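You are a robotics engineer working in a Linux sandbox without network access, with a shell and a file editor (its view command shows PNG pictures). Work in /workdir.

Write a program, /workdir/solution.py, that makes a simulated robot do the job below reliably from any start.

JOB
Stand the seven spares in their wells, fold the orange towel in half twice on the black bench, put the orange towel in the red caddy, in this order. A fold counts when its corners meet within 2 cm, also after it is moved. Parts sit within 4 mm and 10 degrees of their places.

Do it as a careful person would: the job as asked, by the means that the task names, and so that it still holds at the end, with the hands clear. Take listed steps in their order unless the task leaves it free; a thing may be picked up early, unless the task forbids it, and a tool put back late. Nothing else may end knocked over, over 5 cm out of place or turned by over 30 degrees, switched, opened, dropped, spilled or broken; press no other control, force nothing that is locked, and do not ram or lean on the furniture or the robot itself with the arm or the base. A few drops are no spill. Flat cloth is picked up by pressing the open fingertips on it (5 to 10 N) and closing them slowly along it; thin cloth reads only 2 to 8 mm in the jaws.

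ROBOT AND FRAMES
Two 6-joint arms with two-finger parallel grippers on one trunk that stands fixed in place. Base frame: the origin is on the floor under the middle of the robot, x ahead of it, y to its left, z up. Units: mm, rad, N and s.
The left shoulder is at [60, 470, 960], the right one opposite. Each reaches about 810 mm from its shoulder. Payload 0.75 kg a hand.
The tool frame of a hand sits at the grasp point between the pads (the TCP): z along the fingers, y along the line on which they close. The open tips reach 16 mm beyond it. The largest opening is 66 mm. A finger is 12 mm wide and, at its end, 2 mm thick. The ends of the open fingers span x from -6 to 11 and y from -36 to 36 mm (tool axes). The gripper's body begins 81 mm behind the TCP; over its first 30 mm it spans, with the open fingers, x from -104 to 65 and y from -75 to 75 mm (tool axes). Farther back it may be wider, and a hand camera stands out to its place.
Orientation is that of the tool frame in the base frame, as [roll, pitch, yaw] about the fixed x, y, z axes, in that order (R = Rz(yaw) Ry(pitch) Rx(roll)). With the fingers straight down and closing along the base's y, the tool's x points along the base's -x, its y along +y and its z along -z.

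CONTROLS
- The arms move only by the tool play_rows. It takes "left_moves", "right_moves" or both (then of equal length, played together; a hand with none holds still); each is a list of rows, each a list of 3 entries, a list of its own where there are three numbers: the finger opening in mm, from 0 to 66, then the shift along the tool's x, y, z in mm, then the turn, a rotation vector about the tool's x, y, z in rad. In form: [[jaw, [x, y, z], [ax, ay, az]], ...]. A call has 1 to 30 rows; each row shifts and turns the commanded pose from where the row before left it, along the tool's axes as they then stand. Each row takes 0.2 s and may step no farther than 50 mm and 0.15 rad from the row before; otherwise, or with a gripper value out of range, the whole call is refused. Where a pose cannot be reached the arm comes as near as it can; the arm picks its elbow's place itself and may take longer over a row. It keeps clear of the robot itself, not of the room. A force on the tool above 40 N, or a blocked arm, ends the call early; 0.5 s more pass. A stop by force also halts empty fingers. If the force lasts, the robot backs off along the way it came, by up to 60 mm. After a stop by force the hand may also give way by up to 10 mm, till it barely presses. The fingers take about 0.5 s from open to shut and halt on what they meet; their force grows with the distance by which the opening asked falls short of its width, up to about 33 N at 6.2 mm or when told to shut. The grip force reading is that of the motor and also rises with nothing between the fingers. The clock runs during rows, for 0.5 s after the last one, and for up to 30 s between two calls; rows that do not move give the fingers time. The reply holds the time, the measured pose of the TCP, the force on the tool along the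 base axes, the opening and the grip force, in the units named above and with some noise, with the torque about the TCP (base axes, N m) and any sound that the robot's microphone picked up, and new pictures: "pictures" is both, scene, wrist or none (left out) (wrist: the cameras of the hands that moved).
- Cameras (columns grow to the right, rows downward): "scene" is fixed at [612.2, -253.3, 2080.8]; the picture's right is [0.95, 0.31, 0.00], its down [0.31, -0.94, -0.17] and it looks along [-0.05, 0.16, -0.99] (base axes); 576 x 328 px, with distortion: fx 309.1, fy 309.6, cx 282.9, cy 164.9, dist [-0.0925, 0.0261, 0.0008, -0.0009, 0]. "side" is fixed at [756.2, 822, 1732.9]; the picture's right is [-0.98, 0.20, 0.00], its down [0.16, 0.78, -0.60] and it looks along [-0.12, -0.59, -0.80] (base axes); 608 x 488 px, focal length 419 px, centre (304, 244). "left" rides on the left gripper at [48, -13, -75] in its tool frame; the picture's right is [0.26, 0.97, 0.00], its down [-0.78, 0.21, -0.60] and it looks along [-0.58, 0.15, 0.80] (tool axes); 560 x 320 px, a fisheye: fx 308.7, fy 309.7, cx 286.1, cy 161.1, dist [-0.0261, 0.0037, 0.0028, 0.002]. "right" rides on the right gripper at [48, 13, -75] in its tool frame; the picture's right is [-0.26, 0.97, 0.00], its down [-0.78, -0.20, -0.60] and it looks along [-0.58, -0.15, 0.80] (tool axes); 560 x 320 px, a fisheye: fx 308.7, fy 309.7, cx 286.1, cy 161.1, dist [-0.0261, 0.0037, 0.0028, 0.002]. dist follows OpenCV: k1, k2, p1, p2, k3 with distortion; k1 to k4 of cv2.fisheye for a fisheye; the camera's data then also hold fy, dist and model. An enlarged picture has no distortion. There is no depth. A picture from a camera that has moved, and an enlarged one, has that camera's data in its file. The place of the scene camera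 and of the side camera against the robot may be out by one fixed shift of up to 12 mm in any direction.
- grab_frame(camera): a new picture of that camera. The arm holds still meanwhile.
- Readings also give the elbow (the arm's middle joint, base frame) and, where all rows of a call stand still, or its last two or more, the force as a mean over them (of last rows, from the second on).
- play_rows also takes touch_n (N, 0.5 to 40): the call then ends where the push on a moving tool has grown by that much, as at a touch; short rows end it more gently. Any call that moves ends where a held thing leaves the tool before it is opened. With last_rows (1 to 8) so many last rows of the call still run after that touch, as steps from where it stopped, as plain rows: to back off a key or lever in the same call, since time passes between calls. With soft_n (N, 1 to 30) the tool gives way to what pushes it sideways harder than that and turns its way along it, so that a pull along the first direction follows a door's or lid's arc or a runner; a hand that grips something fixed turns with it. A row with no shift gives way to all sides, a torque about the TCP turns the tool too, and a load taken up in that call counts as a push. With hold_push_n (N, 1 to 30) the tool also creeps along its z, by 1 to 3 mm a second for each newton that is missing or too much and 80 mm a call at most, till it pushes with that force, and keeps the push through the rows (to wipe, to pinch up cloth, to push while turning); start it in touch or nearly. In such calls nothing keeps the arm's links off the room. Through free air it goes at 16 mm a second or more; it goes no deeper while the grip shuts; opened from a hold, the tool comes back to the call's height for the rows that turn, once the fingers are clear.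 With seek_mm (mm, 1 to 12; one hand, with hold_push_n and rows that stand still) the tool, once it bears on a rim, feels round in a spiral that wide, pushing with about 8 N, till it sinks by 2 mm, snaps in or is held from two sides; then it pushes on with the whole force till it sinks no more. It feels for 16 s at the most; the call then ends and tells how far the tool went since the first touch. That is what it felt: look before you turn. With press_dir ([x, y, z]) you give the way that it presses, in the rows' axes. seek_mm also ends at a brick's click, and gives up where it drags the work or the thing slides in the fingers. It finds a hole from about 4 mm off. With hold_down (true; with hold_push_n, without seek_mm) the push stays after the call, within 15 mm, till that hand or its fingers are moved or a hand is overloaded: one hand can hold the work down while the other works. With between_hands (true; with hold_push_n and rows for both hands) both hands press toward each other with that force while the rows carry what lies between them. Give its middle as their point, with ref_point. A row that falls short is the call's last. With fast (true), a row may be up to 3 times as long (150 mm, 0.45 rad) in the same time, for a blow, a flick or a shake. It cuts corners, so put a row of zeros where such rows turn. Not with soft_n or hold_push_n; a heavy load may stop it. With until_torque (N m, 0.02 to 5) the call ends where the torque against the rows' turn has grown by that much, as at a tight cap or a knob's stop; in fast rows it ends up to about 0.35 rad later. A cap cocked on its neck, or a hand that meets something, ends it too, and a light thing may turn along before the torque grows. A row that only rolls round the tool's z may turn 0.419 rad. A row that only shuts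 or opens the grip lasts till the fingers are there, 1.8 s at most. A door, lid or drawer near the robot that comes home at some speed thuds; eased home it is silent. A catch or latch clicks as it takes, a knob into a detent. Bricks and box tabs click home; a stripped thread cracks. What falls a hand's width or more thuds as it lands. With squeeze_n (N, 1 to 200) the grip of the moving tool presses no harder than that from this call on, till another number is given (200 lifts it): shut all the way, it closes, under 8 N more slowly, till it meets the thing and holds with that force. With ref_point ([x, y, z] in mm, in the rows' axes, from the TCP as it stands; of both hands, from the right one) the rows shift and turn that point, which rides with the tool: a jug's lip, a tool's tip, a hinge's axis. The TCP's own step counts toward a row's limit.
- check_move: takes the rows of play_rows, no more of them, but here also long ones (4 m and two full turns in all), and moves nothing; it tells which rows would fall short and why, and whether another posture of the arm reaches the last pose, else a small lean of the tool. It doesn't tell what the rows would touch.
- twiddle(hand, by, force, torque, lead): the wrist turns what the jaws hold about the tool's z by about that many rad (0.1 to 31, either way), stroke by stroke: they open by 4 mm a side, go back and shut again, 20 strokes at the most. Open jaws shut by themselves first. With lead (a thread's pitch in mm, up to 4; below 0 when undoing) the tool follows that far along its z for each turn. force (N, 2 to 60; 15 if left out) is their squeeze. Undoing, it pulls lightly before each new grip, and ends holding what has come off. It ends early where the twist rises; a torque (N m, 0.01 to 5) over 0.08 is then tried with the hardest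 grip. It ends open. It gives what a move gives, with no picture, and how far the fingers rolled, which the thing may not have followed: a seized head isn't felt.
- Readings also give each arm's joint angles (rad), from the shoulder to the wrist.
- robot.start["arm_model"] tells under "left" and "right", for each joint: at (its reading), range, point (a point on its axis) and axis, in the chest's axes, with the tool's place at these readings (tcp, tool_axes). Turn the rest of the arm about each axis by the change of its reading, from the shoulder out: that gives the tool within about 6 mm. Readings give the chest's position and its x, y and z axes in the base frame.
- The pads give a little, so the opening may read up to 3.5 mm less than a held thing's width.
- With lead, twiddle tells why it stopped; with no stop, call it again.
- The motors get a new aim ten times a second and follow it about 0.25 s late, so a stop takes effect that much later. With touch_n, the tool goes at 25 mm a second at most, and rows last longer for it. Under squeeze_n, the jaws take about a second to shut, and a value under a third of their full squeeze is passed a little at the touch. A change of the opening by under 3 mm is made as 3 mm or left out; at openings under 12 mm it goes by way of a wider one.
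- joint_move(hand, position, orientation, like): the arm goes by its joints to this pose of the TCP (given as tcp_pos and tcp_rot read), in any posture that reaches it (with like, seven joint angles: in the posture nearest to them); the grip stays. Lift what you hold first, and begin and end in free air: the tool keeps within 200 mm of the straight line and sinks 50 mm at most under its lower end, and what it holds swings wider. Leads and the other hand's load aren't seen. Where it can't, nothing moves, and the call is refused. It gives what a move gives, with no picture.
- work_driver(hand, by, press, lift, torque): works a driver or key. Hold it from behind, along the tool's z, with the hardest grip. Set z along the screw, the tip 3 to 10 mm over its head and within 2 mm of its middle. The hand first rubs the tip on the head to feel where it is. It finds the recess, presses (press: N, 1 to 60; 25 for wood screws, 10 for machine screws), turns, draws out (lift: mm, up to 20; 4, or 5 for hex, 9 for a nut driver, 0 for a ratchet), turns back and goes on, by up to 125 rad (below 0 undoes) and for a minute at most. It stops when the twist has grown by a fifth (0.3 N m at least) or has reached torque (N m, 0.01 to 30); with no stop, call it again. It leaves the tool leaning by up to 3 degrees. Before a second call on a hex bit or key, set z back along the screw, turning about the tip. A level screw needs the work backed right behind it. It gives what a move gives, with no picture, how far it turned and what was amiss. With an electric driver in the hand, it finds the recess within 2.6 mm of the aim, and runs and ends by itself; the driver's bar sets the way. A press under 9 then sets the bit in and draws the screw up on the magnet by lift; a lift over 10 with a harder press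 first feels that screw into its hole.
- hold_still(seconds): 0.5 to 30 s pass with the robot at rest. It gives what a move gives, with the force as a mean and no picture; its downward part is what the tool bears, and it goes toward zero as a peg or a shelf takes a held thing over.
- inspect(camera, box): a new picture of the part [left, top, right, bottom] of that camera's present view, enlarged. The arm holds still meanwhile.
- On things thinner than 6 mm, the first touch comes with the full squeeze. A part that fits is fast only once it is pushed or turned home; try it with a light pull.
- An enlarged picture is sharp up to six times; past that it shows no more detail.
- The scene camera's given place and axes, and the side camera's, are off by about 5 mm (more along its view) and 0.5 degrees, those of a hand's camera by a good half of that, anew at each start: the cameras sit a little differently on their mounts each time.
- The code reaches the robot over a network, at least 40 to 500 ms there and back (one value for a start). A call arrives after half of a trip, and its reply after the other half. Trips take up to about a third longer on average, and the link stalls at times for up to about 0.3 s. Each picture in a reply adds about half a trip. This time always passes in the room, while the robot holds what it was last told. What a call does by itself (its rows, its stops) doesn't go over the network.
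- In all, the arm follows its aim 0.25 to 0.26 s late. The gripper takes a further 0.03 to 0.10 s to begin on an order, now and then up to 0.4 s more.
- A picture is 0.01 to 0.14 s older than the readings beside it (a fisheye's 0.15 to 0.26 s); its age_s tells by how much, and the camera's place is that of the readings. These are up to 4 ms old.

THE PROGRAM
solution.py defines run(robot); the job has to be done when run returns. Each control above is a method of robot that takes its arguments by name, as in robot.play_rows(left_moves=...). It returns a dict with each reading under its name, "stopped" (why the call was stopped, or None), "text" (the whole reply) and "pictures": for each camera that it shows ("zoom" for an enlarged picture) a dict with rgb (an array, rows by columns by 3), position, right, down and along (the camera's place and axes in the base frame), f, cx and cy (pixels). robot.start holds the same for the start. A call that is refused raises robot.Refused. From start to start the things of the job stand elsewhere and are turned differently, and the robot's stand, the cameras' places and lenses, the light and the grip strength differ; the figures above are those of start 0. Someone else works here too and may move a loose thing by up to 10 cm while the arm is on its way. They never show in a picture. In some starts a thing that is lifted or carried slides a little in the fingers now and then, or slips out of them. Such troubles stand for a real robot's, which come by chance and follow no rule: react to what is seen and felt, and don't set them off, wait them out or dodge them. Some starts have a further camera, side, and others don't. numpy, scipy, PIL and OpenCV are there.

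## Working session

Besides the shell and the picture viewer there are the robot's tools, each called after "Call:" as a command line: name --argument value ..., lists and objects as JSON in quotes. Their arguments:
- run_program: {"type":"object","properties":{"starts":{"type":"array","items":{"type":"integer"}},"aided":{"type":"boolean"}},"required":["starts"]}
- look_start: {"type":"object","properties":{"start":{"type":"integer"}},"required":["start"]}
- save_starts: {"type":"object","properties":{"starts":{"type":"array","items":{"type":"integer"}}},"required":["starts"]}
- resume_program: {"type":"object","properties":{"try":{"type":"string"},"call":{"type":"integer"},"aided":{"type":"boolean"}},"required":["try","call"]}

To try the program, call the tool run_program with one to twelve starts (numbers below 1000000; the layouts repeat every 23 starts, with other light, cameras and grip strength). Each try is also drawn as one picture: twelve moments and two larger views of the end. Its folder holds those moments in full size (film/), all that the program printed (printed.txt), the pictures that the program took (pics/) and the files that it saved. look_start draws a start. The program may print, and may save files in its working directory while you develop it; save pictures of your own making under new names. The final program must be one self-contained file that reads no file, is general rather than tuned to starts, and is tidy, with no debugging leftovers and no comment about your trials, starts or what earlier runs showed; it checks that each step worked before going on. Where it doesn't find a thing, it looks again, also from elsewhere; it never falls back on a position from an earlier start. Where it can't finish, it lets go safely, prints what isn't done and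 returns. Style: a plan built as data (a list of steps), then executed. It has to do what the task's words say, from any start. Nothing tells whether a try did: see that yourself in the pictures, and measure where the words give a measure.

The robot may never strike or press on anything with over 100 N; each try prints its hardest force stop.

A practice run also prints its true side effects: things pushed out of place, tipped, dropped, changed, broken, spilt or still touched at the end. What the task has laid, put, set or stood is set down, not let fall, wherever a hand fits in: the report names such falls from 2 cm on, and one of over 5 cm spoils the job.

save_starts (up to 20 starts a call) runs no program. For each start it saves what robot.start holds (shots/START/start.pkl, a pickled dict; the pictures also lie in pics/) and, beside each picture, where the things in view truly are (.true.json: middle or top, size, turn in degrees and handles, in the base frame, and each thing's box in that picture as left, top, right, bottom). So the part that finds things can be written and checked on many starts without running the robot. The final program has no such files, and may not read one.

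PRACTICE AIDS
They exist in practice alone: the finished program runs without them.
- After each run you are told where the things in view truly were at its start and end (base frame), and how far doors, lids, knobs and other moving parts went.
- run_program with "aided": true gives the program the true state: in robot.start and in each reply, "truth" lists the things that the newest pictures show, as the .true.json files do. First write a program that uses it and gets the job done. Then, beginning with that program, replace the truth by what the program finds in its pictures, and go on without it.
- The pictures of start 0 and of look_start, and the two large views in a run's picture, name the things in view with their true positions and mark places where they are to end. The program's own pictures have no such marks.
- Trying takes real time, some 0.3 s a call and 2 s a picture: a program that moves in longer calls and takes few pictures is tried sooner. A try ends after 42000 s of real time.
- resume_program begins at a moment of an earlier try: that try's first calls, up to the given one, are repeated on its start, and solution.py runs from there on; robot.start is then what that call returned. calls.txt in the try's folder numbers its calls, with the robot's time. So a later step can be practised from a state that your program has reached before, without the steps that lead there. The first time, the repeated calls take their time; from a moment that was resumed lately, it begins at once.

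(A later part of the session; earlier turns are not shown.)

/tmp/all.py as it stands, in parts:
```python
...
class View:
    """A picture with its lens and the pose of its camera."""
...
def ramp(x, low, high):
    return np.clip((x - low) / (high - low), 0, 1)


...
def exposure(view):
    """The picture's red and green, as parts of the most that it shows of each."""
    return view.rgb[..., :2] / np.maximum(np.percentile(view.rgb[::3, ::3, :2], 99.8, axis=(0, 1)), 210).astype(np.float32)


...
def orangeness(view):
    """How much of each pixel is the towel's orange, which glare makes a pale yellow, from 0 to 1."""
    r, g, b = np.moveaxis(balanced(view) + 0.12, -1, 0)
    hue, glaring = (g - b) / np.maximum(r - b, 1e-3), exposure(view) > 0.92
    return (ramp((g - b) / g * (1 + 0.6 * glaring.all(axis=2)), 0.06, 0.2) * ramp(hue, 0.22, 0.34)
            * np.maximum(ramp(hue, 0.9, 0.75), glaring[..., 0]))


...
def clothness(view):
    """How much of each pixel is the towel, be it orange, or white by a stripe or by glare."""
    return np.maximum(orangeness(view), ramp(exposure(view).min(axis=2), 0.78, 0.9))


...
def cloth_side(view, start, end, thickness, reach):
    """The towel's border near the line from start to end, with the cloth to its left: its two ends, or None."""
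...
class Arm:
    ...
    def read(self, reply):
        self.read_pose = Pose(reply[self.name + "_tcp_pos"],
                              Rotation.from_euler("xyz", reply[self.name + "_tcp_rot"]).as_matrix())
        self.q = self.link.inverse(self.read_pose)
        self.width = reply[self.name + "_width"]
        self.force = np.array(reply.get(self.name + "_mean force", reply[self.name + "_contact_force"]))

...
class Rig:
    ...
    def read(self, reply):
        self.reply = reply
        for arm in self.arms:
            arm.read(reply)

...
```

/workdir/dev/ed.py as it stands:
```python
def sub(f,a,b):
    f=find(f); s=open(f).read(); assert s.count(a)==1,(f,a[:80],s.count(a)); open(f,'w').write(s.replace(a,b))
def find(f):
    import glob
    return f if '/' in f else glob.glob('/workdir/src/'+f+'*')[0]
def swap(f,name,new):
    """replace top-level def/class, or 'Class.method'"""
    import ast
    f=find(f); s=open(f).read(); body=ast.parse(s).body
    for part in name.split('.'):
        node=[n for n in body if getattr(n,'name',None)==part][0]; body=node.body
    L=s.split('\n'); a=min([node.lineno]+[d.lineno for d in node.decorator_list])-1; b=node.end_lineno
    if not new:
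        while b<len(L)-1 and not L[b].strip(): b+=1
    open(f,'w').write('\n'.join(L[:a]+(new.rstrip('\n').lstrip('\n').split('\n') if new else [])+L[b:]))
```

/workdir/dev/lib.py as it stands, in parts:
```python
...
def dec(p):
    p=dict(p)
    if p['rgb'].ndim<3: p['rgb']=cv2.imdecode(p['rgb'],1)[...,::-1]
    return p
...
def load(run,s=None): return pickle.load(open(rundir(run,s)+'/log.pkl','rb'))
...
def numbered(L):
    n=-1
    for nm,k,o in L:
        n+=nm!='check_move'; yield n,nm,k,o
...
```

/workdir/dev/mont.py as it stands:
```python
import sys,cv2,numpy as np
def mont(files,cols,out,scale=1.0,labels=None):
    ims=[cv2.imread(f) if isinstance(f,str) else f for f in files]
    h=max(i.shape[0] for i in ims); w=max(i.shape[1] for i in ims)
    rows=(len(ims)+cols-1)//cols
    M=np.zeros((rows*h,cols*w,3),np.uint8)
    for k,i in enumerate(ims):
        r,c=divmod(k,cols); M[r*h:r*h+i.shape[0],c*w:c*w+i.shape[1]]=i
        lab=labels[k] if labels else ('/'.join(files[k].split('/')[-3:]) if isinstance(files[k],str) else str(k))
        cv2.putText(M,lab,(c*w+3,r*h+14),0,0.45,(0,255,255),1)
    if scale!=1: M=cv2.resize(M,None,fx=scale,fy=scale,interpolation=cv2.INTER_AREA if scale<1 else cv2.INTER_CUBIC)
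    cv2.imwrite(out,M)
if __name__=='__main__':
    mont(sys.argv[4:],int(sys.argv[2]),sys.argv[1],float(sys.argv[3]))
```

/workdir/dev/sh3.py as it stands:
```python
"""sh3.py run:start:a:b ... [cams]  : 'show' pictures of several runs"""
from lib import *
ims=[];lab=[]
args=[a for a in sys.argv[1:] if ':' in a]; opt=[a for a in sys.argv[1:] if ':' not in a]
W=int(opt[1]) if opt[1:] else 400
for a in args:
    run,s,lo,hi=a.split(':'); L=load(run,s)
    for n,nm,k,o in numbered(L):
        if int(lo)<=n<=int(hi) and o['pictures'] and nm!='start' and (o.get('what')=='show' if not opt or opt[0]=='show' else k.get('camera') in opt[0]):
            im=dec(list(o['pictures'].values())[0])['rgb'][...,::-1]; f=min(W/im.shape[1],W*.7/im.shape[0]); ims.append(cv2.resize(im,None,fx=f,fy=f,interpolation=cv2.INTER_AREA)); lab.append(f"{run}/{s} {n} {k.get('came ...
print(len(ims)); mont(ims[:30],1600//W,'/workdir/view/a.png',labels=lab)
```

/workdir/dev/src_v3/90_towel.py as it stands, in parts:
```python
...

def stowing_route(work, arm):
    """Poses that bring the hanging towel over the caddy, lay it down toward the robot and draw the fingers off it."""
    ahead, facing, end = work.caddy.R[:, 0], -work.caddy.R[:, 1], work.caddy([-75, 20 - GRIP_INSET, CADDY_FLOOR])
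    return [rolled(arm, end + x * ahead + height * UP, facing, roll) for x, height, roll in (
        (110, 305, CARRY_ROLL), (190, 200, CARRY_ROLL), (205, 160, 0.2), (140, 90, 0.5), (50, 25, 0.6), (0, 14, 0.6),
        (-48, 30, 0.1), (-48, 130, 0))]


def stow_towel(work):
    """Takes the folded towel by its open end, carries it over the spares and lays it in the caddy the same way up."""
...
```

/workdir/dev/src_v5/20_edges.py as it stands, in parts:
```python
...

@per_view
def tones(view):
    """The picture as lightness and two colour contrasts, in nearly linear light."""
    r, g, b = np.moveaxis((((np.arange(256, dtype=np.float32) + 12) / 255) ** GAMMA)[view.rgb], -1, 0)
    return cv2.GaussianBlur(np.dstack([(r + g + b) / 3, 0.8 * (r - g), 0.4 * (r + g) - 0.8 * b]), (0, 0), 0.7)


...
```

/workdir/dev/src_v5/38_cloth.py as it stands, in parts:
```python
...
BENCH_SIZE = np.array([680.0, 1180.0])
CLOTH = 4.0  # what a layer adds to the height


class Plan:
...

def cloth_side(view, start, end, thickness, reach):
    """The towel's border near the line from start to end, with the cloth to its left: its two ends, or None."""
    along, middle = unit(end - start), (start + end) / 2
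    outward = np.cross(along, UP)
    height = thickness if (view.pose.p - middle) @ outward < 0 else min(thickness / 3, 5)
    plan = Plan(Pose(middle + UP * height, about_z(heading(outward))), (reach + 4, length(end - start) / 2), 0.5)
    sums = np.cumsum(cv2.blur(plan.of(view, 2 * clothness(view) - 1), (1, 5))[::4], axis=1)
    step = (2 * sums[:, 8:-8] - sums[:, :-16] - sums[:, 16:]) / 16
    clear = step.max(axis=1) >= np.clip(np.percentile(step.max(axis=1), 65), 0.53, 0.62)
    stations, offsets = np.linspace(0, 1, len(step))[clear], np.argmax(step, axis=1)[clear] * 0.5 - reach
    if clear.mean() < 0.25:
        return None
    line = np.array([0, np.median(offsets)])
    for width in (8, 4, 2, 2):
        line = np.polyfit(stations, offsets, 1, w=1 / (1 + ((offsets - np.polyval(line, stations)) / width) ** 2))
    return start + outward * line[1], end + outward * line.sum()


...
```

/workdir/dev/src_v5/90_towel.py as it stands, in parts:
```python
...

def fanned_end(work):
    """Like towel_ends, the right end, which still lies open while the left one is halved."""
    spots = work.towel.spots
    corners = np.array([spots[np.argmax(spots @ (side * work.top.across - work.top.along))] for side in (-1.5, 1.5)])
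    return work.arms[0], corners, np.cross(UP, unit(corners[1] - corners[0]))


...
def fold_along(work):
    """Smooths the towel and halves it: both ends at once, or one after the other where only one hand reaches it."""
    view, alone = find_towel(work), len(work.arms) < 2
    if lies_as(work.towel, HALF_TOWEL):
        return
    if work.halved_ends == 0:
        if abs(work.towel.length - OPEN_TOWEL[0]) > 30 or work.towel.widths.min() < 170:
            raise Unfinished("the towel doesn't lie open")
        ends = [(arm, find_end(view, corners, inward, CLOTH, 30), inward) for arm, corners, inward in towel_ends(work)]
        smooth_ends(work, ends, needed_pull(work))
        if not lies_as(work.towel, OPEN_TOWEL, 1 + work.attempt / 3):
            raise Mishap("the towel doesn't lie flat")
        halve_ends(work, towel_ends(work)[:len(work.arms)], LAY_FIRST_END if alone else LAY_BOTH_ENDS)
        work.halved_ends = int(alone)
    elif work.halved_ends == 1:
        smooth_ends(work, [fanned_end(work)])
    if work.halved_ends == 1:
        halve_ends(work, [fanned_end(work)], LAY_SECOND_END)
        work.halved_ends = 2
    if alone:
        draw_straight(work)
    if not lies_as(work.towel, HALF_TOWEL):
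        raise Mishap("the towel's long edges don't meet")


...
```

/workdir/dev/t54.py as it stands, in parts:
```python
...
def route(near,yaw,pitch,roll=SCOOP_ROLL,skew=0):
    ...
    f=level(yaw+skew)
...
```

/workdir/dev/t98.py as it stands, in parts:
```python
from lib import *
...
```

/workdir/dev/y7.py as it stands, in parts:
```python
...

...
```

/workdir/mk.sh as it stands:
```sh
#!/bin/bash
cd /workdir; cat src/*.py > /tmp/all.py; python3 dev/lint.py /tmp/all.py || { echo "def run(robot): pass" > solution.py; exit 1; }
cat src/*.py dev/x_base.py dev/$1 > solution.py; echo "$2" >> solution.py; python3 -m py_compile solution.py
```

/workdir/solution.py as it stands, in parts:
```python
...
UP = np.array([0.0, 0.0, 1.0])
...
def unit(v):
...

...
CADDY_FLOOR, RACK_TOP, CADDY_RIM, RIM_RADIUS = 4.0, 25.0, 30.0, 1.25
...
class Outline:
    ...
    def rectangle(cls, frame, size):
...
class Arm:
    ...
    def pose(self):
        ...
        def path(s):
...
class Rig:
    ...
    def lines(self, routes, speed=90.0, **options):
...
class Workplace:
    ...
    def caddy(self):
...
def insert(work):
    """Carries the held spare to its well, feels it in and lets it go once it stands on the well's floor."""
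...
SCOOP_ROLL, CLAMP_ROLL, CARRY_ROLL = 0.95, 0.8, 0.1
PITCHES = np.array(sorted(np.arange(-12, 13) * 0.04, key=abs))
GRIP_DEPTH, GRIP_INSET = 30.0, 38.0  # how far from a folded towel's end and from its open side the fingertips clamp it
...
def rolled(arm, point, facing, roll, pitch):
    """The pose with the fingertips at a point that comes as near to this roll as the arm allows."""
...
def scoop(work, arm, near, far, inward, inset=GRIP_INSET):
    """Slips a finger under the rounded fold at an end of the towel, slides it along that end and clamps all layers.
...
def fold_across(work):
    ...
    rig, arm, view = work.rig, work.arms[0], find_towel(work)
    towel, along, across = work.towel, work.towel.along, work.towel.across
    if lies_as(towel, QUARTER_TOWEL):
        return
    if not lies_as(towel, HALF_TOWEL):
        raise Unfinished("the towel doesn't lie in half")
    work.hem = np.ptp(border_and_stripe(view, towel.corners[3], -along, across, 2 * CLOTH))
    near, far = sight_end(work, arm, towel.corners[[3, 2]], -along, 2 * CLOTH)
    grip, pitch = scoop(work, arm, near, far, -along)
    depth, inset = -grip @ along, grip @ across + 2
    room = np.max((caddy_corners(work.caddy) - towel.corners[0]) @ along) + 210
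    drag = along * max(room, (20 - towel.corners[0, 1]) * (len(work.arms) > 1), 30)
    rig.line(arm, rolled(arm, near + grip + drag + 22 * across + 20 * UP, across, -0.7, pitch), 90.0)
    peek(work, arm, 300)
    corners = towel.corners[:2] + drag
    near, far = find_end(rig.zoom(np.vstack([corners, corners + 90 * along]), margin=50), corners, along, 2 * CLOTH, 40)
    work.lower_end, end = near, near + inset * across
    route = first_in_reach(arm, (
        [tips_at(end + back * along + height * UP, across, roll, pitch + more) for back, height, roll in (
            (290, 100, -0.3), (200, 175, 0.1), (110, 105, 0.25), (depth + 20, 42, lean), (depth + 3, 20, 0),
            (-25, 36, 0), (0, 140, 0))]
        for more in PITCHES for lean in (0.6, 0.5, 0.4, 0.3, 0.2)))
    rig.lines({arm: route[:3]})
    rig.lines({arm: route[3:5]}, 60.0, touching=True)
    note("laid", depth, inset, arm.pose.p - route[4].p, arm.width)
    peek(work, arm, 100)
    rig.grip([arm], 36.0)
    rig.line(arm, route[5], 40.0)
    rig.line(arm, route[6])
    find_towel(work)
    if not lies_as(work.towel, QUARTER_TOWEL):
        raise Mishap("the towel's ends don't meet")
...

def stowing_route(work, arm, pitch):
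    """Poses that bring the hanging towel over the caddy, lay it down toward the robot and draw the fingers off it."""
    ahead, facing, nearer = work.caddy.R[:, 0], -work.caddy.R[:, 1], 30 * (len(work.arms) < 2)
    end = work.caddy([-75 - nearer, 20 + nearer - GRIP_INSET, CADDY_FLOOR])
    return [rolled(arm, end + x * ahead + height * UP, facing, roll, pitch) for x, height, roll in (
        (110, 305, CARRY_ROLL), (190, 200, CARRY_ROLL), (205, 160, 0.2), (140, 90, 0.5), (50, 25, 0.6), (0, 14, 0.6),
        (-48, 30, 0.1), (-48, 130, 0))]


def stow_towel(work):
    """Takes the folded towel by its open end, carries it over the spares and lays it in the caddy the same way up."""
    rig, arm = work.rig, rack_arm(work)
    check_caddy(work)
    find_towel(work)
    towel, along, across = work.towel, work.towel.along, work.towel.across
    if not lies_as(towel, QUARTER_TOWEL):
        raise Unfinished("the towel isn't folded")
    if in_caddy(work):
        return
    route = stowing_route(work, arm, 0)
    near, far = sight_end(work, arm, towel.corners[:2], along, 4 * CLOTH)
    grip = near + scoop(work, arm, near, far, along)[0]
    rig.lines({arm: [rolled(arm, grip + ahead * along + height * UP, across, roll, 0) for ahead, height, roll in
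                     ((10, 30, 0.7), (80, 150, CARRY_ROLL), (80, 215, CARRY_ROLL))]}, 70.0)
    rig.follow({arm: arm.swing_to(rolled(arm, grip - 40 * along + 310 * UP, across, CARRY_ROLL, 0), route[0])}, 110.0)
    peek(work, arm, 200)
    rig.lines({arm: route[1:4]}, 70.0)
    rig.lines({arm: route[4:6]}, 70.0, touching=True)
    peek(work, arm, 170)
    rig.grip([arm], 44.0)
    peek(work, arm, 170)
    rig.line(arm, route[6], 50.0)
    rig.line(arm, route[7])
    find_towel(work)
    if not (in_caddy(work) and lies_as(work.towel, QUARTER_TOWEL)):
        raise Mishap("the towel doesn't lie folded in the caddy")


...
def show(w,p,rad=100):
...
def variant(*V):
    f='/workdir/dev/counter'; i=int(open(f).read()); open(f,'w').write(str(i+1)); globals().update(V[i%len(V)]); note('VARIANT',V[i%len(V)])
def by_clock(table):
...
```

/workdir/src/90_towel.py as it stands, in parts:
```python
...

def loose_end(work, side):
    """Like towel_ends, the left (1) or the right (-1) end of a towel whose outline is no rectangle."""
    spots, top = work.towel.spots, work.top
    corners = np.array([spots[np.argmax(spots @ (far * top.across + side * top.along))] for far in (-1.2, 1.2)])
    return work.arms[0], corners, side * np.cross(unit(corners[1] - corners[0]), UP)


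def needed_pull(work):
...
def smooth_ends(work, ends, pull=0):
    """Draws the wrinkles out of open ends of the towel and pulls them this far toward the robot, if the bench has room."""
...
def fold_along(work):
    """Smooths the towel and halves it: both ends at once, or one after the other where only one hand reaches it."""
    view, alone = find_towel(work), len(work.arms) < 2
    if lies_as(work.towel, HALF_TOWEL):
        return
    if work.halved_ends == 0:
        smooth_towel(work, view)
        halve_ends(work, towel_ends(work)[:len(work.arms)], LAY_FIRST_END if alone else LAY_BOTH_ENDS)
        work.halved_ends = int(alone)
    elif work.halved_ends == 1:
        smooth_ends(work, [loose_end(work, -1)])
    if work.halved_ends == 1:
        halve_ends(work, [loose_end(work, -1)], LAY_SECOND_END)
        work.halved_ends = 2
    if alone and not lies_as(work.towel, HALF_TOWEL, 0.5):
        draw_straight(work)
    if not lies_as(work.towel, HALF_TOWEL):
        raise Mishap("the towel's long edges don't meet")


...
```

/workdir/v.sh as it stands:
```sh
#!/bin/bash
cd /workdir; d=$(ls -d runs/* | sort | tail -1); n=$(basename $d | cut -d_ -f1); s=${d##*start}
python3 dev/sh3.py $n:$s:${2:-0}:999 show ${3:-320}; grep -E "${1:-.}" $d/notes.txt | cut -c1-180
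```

View /workdir/view/a.png

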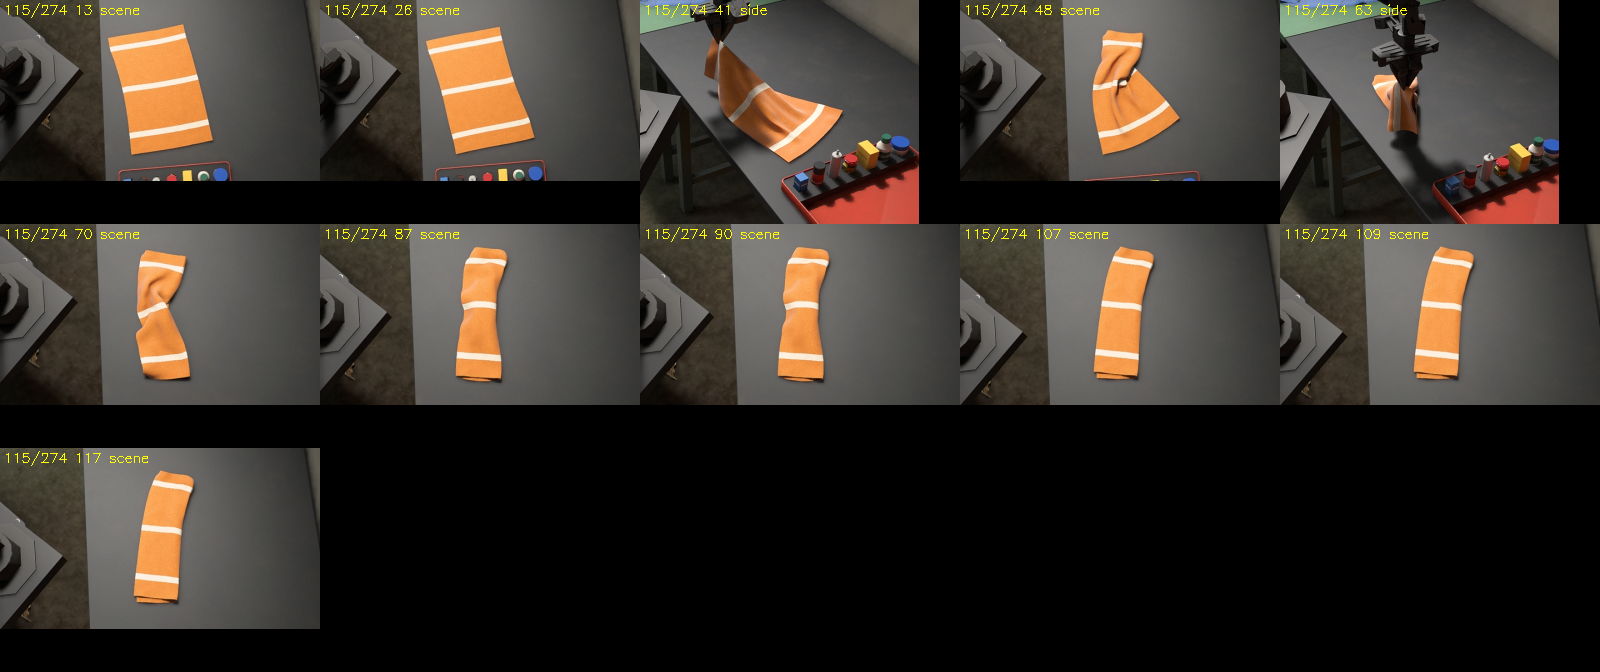

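```bash
cd /workdir && cp dev/final_v3.py solution.py && cp dev/src_v5/90_towel.py src/ && cat > /tmp/e.py <<'EOF'
import sys; sys.path.insert(0,'/workdir/dev')
from ed import *
swap('90','fanned_end','''
def loose_end(work, side):
    """Like towel_ends, the left (1) or the right (-1) end of a towel whose outline is no rectangle."""
    spots, top = work.towel.spots, work.top
    corners = np.array([spots[np.argmax(spots @ (far * top.across + side * top.along))] for far in (-1.2, 1.2)])
    return work.arms[0], corners, side * np.cross(unit(corners[1] - corners[0]), UP)
''')
sub('90','smooth_ends(work, [fanned_end(work)])','smooth_ends(work, [loose_end(work, -1)])')
sub('90','[fanned_end(work)], LAY','[loose_end(work, -1)], LAY')
EOF
python3 /tmp/e.py; cd dev; sed -i 's/^for r in(108.*$//; s/^for s in starts(93).*$/for s in sys.argv[2:]: pitches(sys.argv[1],s)/' t98.py; python3 t98.py 113 44 136 159 1056 1148; cd ..; for s in 44 136 159 1056 1148; do echo == $s; sed -n '/STEP fold the towel in half along/,/STEP square/p' runs/113_start$s/notes.txt | grep -E "dragged|clamped|laid [0-9]|end scene|imbalance|entered" | tail -n +3 | cut -c1-90; done
```

```text
113 44 ['clam -0.00']
113 136 ['clam 0.02', 'clam 0.14', 'laid 0.17', 'clam 0.11']
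113 159 ['clam 0.03', 'clam 0.11', 'laid 0.13']
113 1056 ['clam 0.12', 'clam 0.23', 'laid 0.24', 'clam 0.11']
113 1148 ['clam 0.00']
== 44
[573] imbalance 1.08
[594] imbalance 0.29
[611] entered [10.1  8.8 -0.8]
[613] dragged 0
[614] clamped [-1.6 -3.7 -8. ] 5.00
== 136
[353] imbalance 0.90
[375] imbalance 5.17
[392] entered [10.9  9.2 -0.6]
[394] dragged 0
[395] clamped [-1.3 -2.6 -8.8] 5.00
[411] entered [10.9 12.2 -0.6]
[413] dragged 3
[414] clamped [-0.5  0.4 -9.9] 4.80
[416] end scene [ 245.3 -804.6  328.7 -901.9] [ -5.   10.9 -28.9   2.4]
[418] laid 33.31 36.26 [1.5 1.3 0.7] 5.00
== 159
[346] imbalance -1.60
[365] imbalance 3.95
[382] entered [13.3 11.5 -1.1]
[384] dragged 0
[385] clamped [ 2.2  0.2 -9.2] 8.40
[401] entered [ 9.9 12.  -1.3]
[403] dragged 2.58
[404] clamped [-3.8 -3.1 -6.6] 7.70
[406] end scene [ 242.5 -807.7  336.  -894.2] [ -8.7   8.6 -20.   -2.8]
[408] laid 37.71 36.35 [4.2 3.5 3. ] 7.30
== 1056
[375] imbalance 0.59
[396] imbalance 1.43
[413] entered [10.8  8.9 -1. ]
[415] dragged 0
[416] clamped [ 3.9  3.5 -9.3] 13.00
[432] entered [10.9 10.1 -1.1]
[434] dragged 0
[435] clamped [  3.1   5.2 -11.1] 5.20
[437] end scene [ 243.7 -810.4  333.7 -898.2] [-12.1  12.5 -22.    8.2]
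[439] laid 28.85 38.97 [ 5.4  1.6 -1.1] 4.80
== 1148
[361] imbalance 1.01
[382] imbalance -9.12
[399] entered [ 8.3  4.9 -1. ]
[401] dragged 0
[402] clamped [-0.6 -5.4 -6.4] 4.90
```

```bash
cd /workdir && for s in 44 136 159 1056 1148; do echo $s $(ls runs/113_start$s/pics | grep -c side) $(grep CHECKPOINT runs/113_start$s/notes.txt | tail -n +11 | cut -d' ' -f3); done; cd dev; python3 - <<'EOF'
from lib import *
for s in (44,136,159,1056,1148): print(s,list(load(113,s)[0][2]['pictures']))
EOF
python3 sh3.py 113:136:403:424 113:159:393:414 113:1056:424:445 scene,right 228
```

```text
44 2 538
136 2 322 401 424 426
159 2 314 391 414
1056 2 339 422 445 477
1148 2 327
44 ['scene', 'right', 'left', 'side']
136 ['scene', 'right', 'left', 'side']
159 ['scene', 'right', 'left', 'side']
1056 ['scene', 'right', 'left', 'side']
1148 ['scene', 'right', 'left', 'side']
18
```

View /workdir/view/a.png

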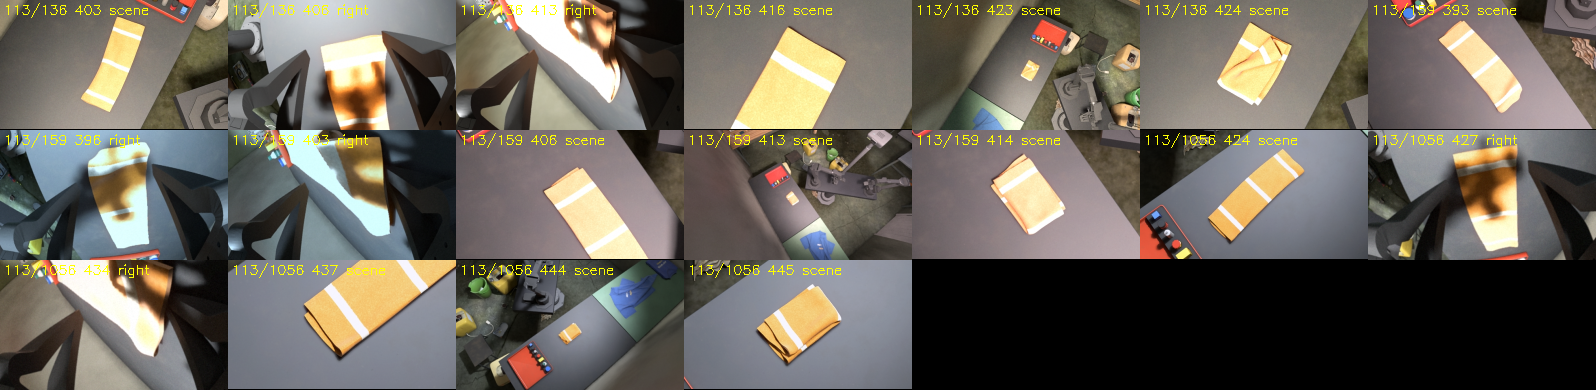

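```bash
cd /workdir && cat > /tmp/e.py <<'EOF'
import sys; sys.path.insert(0,'/workdir/dev')
from ed import *
swap('90','stowing_route','''
def stowing_route(work, arm):
    """Poses that bring the hanging towel over the caddy, lay it down toward the robot and draw the fingers off it."""
    back, pitch = (75, 0) if len(work.arms) > 1 else (105, 0.15)
    ahead, facing, end = work.caddy.R[:, 0], -work.caddy.R[:, 1], work.caddy([-back, 20 - GRIP_INSET, CADDY_FLOOR])
    return [rolled(arm, end + x * ahead + height * UP, facing, roll, pitch) for x, height, roll in (
        (110, 305, CARRY_ROLL), (190, 200, CARRY_ROLL), (205, 160, 0.2), (140, 90, 0.5), (50, 25, 0.6), (0, 14, 0.6),
        (-48, 30, 0.1), (-48, 130, 0))]
''')
sub('90','stowing_route(work, arm, 0)','stowing_route(work, arm)')
sub('90','''    rig.lines({arm: route[:3]})
    rig.lines({arm: route[3:5]}, 60.0''','''    for r in route[:3]: rig.lines({arm: [r]}); show(work, arm.pose.p - 60 * UP, 220)
    rig.lines({arm: route[3:5]}, 60.0''')
EOF
python3 /tmp/e.py; ./mk.sh y7.py "TRIES=2;SHOW=2;peek=lambda w,arm,rad=70:show(w,arm.pose(UP*16),max(rad,150));RESUME=('113_start136',401,12)" && wc -l solution.py
```

```text
2918 solution.py
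```

Call:
resume_program --try "113_start136" --call 401 --aided true

```text
start 136: the program ran to its end; ended at 899 s after 42 calls; force stops 0; side effects: none; picture: runs/116_start136/film.png
truly, at the start (base frame, mm): grease pot middle [592.0, -853.0, 772.0], turned -93.0 degrees; small descaler bottle middle [698.0, -532.0, 790.0], turned -75.0 degrees; yellow thermostat carton middle [566.0, -739.0, 783.0], turned -38.0 degrees; drain valve middle [485.0, -598.0, 776.0], turned -102.0 degrees; anode rod middle [396.0, -545.0, 797.0], turned -165.0 degrees; sealant stick middle [651.0, -728.0, 784.0], turned -132.0 degrees; blue lamp carton middle [400.0, -626.0, 776.0], turned 73.0 degrees; orange towel middle [299.0, -833.0, 753.0], its own corners [[68.0, -889.0, 751.0], [250.0, -1063.0, 753.0], [525.0, -773.0, 751.0], [349.0, -605.0, 751.0]], 97% lying open; black bench top [370.0, -971.0, 748.0], turned -138.0 degrees; red caddy top [-14.0, -1137.0, 752.0], turned -138.0 degrees
truly, at the end (base frame, mm): grease pot middle [188.0, -1142.0, 776.0], turned -156.0 degrees; small descaler bottle middle [152.0, -1103.0, 794.0], turned -138.0 degrees; yellow thermostat carton middle [120.0, -1066.0, 787.0], turned -139.0 degrees; drain valve middle [89.0, -1033.0, 780.0], turned -166.0 degrees; anode rod middle [58.0, -1000.0, 801.0], turned 135.0 degrees; sealant stick middle [30.0, -968.0, 788.0], turned 166.0 degrees; blue lamp carton middle [-1.0, -934.0, 780.0], turned 43.0 degrees; orange towel middle [355.0, -776.0, 763.0], its own corners [[248.0, -803.0, 754.0], [251.0, -810.0, 751.0], [255.0, -797.0, 772.0], [243.0, -801.0, 764.0]], 28% lying open; black bench top [370.0, -971.0, 748.0], turned -138.0 degrees; red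 caddy top [-14.0, -1137.0, 752.0], turned -138.0 degrees; red caddy middle [13.0, -1113.0, 763.0], turned -138.0 degrees
While trying to square the towel's corners: the towel isn't where it was seen
While trying to square the towel's corners: the towel isn't where it was seen
UNFINISHED square the towel's corners it went wrong 2 times
```

```bash
cd /workdir && ./v.sh "TRUE|MISHAP|UNFIN|reach|stagger|STEP|Error|spread|CHECK" 0 320; cp dev/final_v3.py solution.py
```

```text
10
[401] STEP fold the towel in half across
[403] TRUE ((173 -929 7) (177 -927 2) (441 -634 2) (435 -630 8)) 0.50 gaps (4 7 394 398 399 393)
[432] TRUE ((248 -803 5) (251 -810 2) (255 -797 23) (243 -801 15)) 0.28 gaps (8 13 14 5 9 12)
[432] CHECKPOINT 432 138s
[432] STEP square the towel's corners
[434] TRUE ((248 -803 5) (251 -810 2) (255 -797 23) (243 -801 15)) 0.28 gaps (8 13 14 5 9 12)
[434] stagger 13.00 1.78
[436] MISHAP square the towel's corners the towel isn't where it was seen
[441] TRUE ((248 -803 5) (251 -810 2) (255 -797 23) (243 -801 15)) 0.28 gaps (8 13 14 5 9 12)
[441] stagger 13.00 1.67
[443] MISHAP square the towel's corners the towel isn't where it was seen
[443] UNFINISHED it went wrong 2 times
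```

View /workdir/view/a.png

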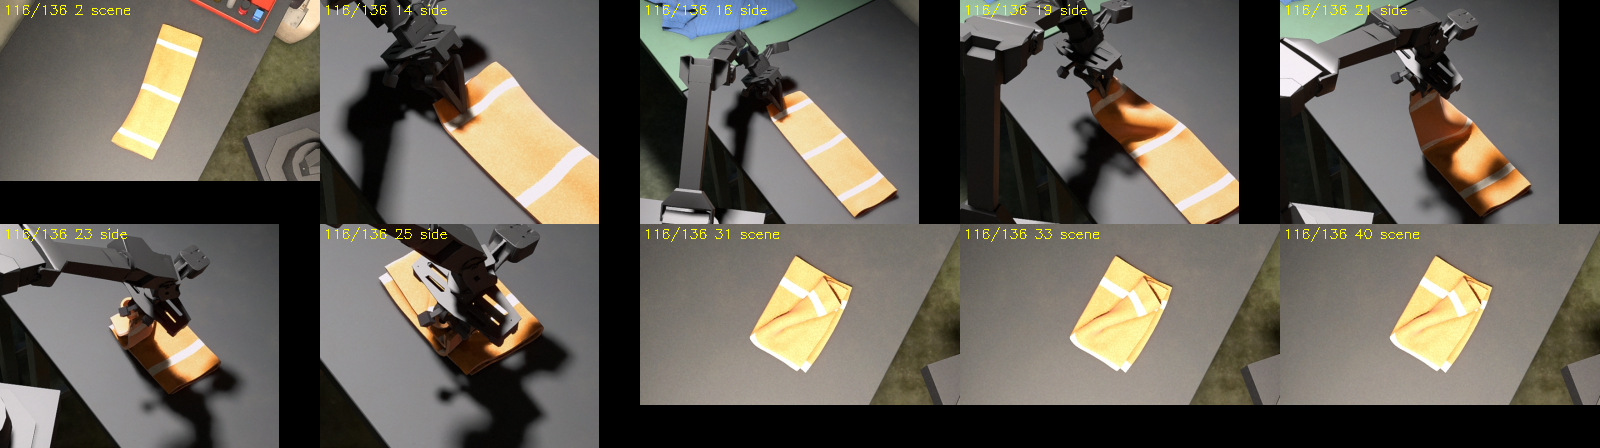

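```bash
cd /workdir && cat > /tmp/e.py <<'EOF'
import sys; sys.path.insert(0,'/workdir/dev')
from ed import *
sub('90','for more in PITCHES for lean','for more in PITCHES + MORE for lean')
sub('90','    grip, pitch = scoop(work, arm, near, far, -along)','    grip, pitch = scoop(work, arm, near, far, -along, FOLD_INSET)')
sub('90','PULL = ','MORE, FOLD_INSET = 0, 38\nPULL = ')
EOF
python3 /tmp/e.py; cat > r.sh <<'EOF'
#!/bin/bash
cd /workdir; ./mk.sh y7.py "TRIES=2;SHOW=2;peek=lambda w,arm,rad=70:rad>=100 and show(w,arm.pose(UP*16),max(rad,150));$1" && wc -l solution.py
EOF
chmod +x r.sh; ./r.sh "RESUME=('113_start136',401,12);MORE=.12;FOLD_INSET=46"
```

```text
2919 solution.py
```

Call:
resume_program --try "113_start136" --call 401 --aided true

```text
start 136: the program ran to its end; ended at 897 s after 41 calls; force stops 0; side effects: none; picture: runs/117_start136/film.png
truly, at the start (base frame, mm): grease pot middle [592.0, -853.0, 772.0], turned -93.0 degrees; small descaler bottle middle [698.0, -532.0, 790.0], turned -75.0 degrees; yellow thermostat carton middle [566.0, -739.0, 783.0], turned -38.0 degrees; drain valve middle [485.0, -598.0, 776.0], turned -102.0 degrees; anode rod middle [396.0, -545.0, 797.0], turned -165.0 degrees; sealant stick middle [651.0, -728.0, 784.0], turned -132.0 degrees; blue lamp carton middle [400.0, -626.0, 776.0], turned 73.0 degrees; orange towel middle [299.0, -833.0, 753.0], its own corners [[68.0, -889.0, 751.0], [250.0, -1063.0, 753.0], [525.0, -773.0, 751.0], [349.0, -605.0, 751.0]], 97% lying open; black bench top [370.0, -971.0, 748.0], turned -138.0 degrees; red caddy top [-14.0, -1137.0, 752.0], turned -138.0 degrees
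truly, at the end (base frame, mm): grease pot middle [188.0, -1142.0, 776.0], turned -156.0 degrees; small descaler bottle middle [152.0, -1103.0, 794.0], turned -138.0 degrees; yellow thermostat carton middle [120.0, -1066.0, 787.0], turned -139.0 degrees; drain valve middle [89.0, -1033.0, 780.0], turned -166.0 degrees; anode rod middle [58.0, -1000.0, 801.0], turned 135.0 degrees; sealant stick middle [30.0, -968.0, 788.0], turned 166.0 degrees; blue lamp carton middle [-1.0, -934.0, 780.0], turned 43.0 degrees; orange towel middle [365.0, -782.0, 761.0], its own corners [[253.0, -808.0, 755.0], [256.0, -812.0, 751.0], [263.0, -791.0, 769.0], [254.0, -797.0, 764.0]], 27% lying open; black bench top [370.0, -971.0, 748.0], turned -138.0 degrees; red caddy top [-14.0, -1137.0, 752.0], turned -138.0 degrees; red caddy middle [13.0, -1113.0, 763.0], turned -138.0 degrees
While trying to square the towel's corners: the towel isn't where it was seen
While trying to square the towel's corners: the towel isn't where it was seen
UNFINISHED square the towel's corners it went wrong 2 times
```

```bash
cd /workdir && ./v.sh "TRUE|MISHAP|UNFIN|reach|stagger|STEP|Error|spread|CHECK" 0 320; cp dev/final_v3.py solution.py
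```

```text
9
[401] STEP fold the towel in half across
[403] TRUE ((173 -929 7) (177 -927 2) (441 -634 2) (435 -630 8)) 0.50 gaps (4 7 394 398 399 393)
[431] TRUE ((253 -808 6) (256 -812 2) (263 -791 20) (254 -797 15)) 0.27 gaps (5 11 22 11 20 15)
[431] CHECKPOINT 431 136s
[431] STEP square the towel's corners
[433] TRUE ((253 -808 6) (256 -812 2) (263 -791 20) (254 -797 15)) 0.27 gaps (5 11 22 11 20 15)
[433] stagger 20.50 1.04
[435] MISHAP square the towel's corners the towel isn't where it was seen
[440] TRUE ((253 -808 6) (256 -812 2) (263 -791 20) (254 -797 15)) 0.27 gaps (5 11 22 11 20 15)
[440] stagger 20.00 1.01
[442] MISHAP square the towel's corners the towel isn't where it was seen
[442] UNFINISHED it went wrong 2 times
```

View /workdir/view/a.png

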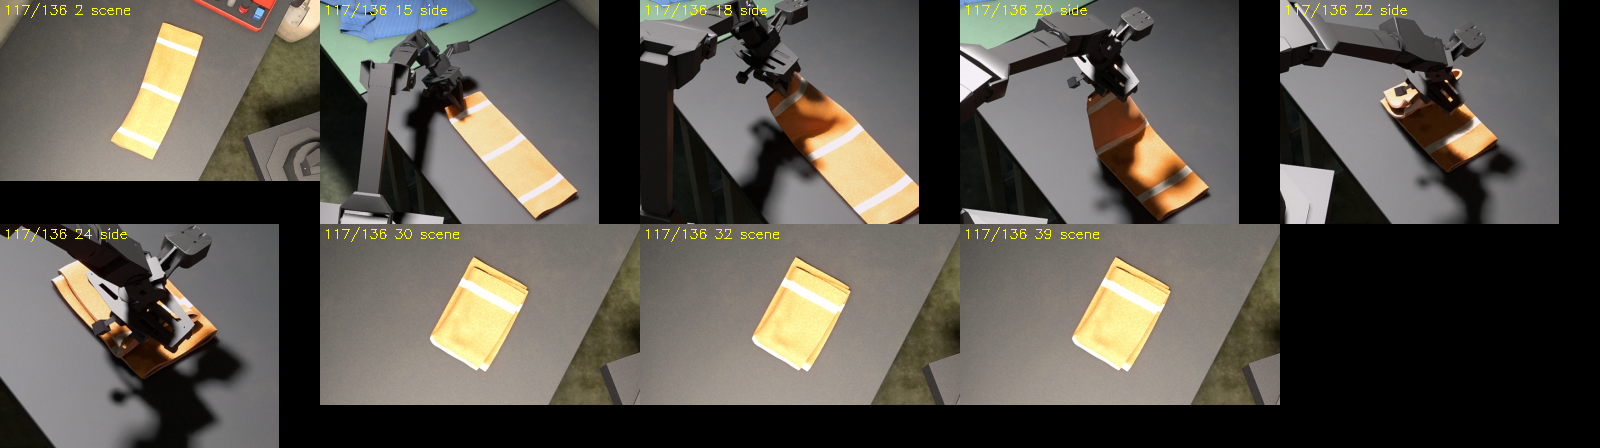

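```bash
cd /workdir/dev && python3 - <<'EOF'
from lib import *
ims=[]
for run,s,lo in((117,136,33),(113,136,428)):
  k0=0
  for n,nm,k,o in numbered(load(run,s)):
    if n>=lo and k.get('camera')=='right' and k0<1:
        v=View(dec(o['pictures']['right'])); k0+=1
        ims.append(np.hstack([v.rgb[...,::-1],cv2.cvtColor((clothness(v)*255).astype(np.uint8),cv2.COLOR_GRAY2BGR)]))
cv2.imwrite('../view/a.png',np.vstack(ims))
EOF
```

```text
(no output)
```

View /workdir/view/a.png

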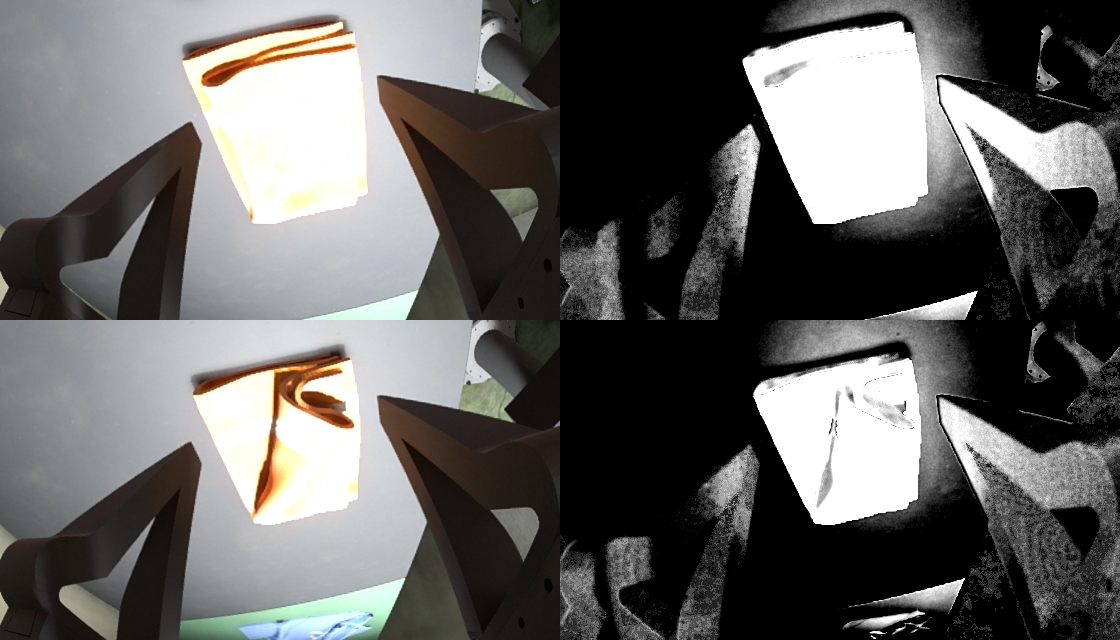

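```bash
cd /workdir && cat > /tmp/e.py <<'EOF'
import sys; sys.path.insert(0,'/workdir/dev')
from ed import *
swap('38','clothness','''
@per_view
def clothness(view, white=WHITES[0]):
    """How much of each pixel is the towel, be it orange, or white by a stripe or by glare."""
    return np.maximum(orangeness(view), ramp(exposure(view).min(axis=2), *white))
''')
sub('38','CLOTH = 4.0  # what a layer adds to the height\n','CLOTH = 4.0  # what a layer adds to the height\nWHITES = ((0.78, 0.9), (0.92, 0.97))  # the exposures from which on a pixel is white cloth: on a dull and on a shining bench\n')
sub('38','def cloth_side(view, start, end, thickness, reach):','def cloth_side(view, start, end, thickness, reach, whites=WHITES):')
sub('38','2 * clothness(view) - 1','2 * clothness(view, whites[0]) - 1')
sub('38','''    if clear.mean() < 0.25:
        return None
''','''    if clear.mean() < 0.25:
        return cloth_side(view, start, end, thickness, reach, whites[1:]) if whites[1:] else None
''')
sub('90','''    for r in route[:3]: rig.lines({arm: [r]}); show(work, arm.pose.p - 60 * UP, 220)
''','''    rig.lines({arm: route[:3]})
''')
EOF
python3 /tmp/e.py; ./r.sh "RESUME=('113_start136',401,12);MORE=.04;FOLD_INSET=48"
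```

```text
2920 solution.py
```

Call:
resume_program --try "113_start136" --call 401 --aided true

```text
start 136: the program ran to its end; ended at 1162 s after 138 calls; force stops 0; side effects: none; picture: runs/118_start136/film.png
truly, at the start (base frame, mm): grease pot middle [592.0, -853.0, 772.0], turned -93.0 degrees; small descaler bottle middle [698.0, -532.0, 790.0], turned -75.0 degrees; yellow thermostat carton middle [566.0, -739.0, 783.0], turned -38.0 degrees; drain valve middle [485.0, -598.0, 776.0], turned -102.0 degrees; anode rod middle [396.0, -545.0, 797.0], turned -165.0 degrees; sealant stick middle [651.0, -728.0, 784.0], turned -132.0 degrees; blue lamp carton middle [400.0, -626.0, 776.0], turned 73.0 degrees; orange towel middle [299.0, -833.0, 753.0], its own corners [[68.0, -889.0, 751.0], [250.0, -1063.0, 753.0], [525.0, -773.0, 751.0], [349.0, -605.0, 751.0]], 97% lying open; black bench top [370.0, -971.0, 748.0], turned -138.0 degrees; red caddy top [-14.0, -1137.0, 752.0], turned -138.0 degrees
truly, at the end (base frame, mm): grease pot middle [188.0, -1142.0, 776.0], turned -156.0 degrees; small descaler bottle middle [152.0, -1103.0, 794.0], turned -138.0 degrees; yellow thermostat carton middle [120.0, -1066.0, 787.0], turned -139.0 degrees; drain valve middle [89.0, -1033.0, 780.0], turned -166.0 degrees; anode rod middle [58.0, -1000.0, 801.0], turned 135.0 degrees; sealant stick middle [30.0, -968.0, 788.0], turned 166.0 degrees; blue lamp carton middle [-1.0, -934.0, 780.0], turned 43.0 degrees; orange towel middle [-23.0, -1120.0, 764.0], its own corners [[-50.0, -1014.0, 759.0], [-55.0, -1017.0, 755.0], [-39.0, -1020.0, 774.0], [-46.0, -1012.0, 768.0]], 27% lying open; black bench top [370.0, -971.0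, 748.0], turned -138.0 degrees; red caddy top [-14.0, -1137.0, 752.0], turned -138.0 degrees
```

```bash
cd /workdir && ./v.sh "TRUE|MISHAP|UNFIN|reach|stagger|STEP|Error|spread|CHECK" 0 266; cp dev/final_v3.py solution.py
```

```text
17
[401] STEP fold the towel in half across
[403] TRUE ((173 -929 7) (177 -927 2) (441 -634 2) (435 -630 8)) 0.50 gaps (4 7 394 398 399 393)
[426] TRUE ((255 -812 6) (258 -817 2) (265 -796 20) (256 -801 15)) 0.28 gaps (6 10 22 11 19 16)
[426] CHECKPOINT 426 130s
[426] STEP square the towel's corners
[428] TRUE ((255 -812 6) (258 -817 2) (265 -796 20) (256 -801 15)) 0.28 gaps (6 10 22 11 19 16)
[428] stagger 21.00 0.86
[438] TRUE ((263 -804 7) (259 -814 2) (265 -793 20) (259 -796 15)) 0.28 gaps (11 7 22 9 11 18)
[438] stagger 19.00 -3.17
[448] TRUE ((263 -804 7) (259 -814 2) (265 -793 20) (258 -796 15)) 0.28 gaps (11 8 22 9 11 18)
[448] stagger 18.50 -3.40
[458] TRUE ((263 -804 7) (261 -813 2) (264 -792 20) (258 -796 15)) 0.27 gaps (9 7 21 9 12 17)
[458] stagger 17.50 -4.78
[458] CHECKPOINT 458 96s
[458] STEP put the towel in the caddy
[461] TRUE ((263 -804 7) (261 -813 2) (264 -792 20) (258 -796 15)) 0.27 gaps (9 7 21 9 12 17)
[485] TRUE ((-57 -1011 10) (-64 -1012 6) (-43 -1019 25) (-50 -1009 19)) 0.28 gaps (7 12 22 7 16 14)
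[485] CHECKPOINT 485 190s
[485] STEP square the towel's corners in the caddy
[487] TRUE ((-57 -1011 10) (-64 -1012 6) (-43 -1019 25) (-50 -1009 19)) 0.28 gaps (7 12 22 7 16 14)
[487] stagger 22.50 0.00
[498] TRUE ((-55 -1012 10) (-63 -1013 6) (-42 -1020 25) (-49 -1010 19)) 0.28 gaps (8 12 22 6 15 14)
[498] stagger 21.50 0.00
[509] TRUE ((-50 -1014 10) (-55 -1017 6) (-39 -1020 25) (-46 -1012 19)) 0.27 gaps (6 11 16 4 13 10)
[509] stagger 16.50 0.00
[518] TRUE ((-50 -1014 10) (-55 -1017 6) (-39 -1020 25) (-46 -1012 19)) 0.27 gaps (6 11 16 4 13 10)
[518] stagger 16.50 0.00
[518] CHECKPOINT 518 95s
[518] STEP check that the spares still stand in their wells
[539] CHECKPOINT 539 36s
```

View /workdir/view/a.png

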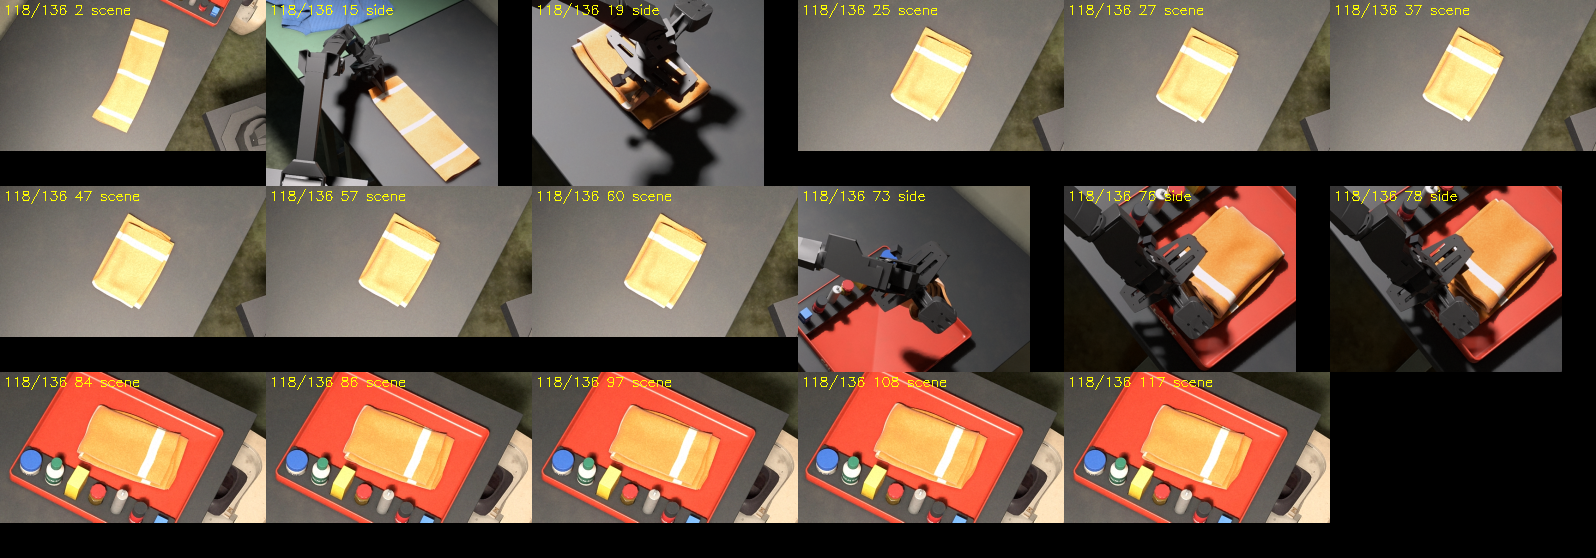

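```bash
cd /workdir && for r in 112_start274 113_start159 113_start1056 116_start136 118_start136; do echo == $r; sed -n '/STEP fold the towel in half across/,/STEP square/p' runs/$r/notes.txt | python3 -c "
import sys,re,numpy as np
S=sys.stdin.read().split('\n'); num=lambda s:[float(x) for x in re.findall(r'-?\d+\.?\d*',s)]
g=lambda p:[num(l)[1:] for l in S if p in l]
c=np.array(g('] towel')[0][:8]).reshape(4,2); al=c[2]+c[3]-c[0]-c[1]; al/=np.linalg.norm(al); M=np.array([[al[1],-al[0]],al]).T
f=lambda p:((np.reshape(p,(-1,2))-c[0])@M).round().astype(int).tolist()
print('outline',f(c),'hand',f(g('] end right')[0][:4]),'lower',f(g('] end scene')[0][:4]),'laid',g('] laid')[0][:2])
for t in g('] TRUE')[:2]: print('  true',f(np.reshape(t[:12],(4,3))[:,:2]))
"; done
```

```text
== 112_start274
outline [[0, 0], [134, -1], [132, 401], [2, 401]] hand [[11, 398], [144, 399]] lower [[-14, 97], [117, 84]] laid [31.71, 37.89]
  true [[14, 5], [27, 4], [26, 402], [15, 402]]
  true [[-7, 106], [7, 101], [-13, 113], [-21, 97]]
== 113_start159
outline [[0, 0], [129, 9], [129, 400], [-1, 399]] hand [[13, 399], [142, 396]] lower [[-12, 152], [115, 145]] laid [37.71, 36.35]
  true [[8, 17], [17, 8], [44, 375], [38, 379]]
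  true [[-6, 166], [2, 156], [-10, 166], [-10, 145]]
== 113_start1056
outline [[0, 0], [130, 2], [130, 407], [0, 410]] hand [[11, 408], [137, 399]] lower [[-17, 135], [108, 128]] laid [28.85, 38.97]
  true [[10, 11], [19, 8], [14, 397], [15, 410]]
  true [[-14, 155], [3, 140], [-16, 171], [-14, 141]]
== 116_start136
outline [[0, 0], [139, -1], [126, 401], [13, 403]] hand [[23, 399], [149, 395]] lower [[-14, 147], [112, 122]] laid [33.84, 36.4]
  true [[11, 4], [13, 9], [33, 402], [26, 402]]
  true [[-10, 150], [-3, 146], [-8, 159], [-15, 148]]
== 118_start136
outline [[0, 0], [139, -1], [126, 401], [13, 403]] hand [[23, 398], [149, 395]] lower [[-2, 145], [125, 127]] laid [33.21, 48.47]
  true [[12, 4], [14, 8], [33, 402], [26, 402]]
  true [[2, 147], [7, 145], [-1, 165], [-5, 156]]
```

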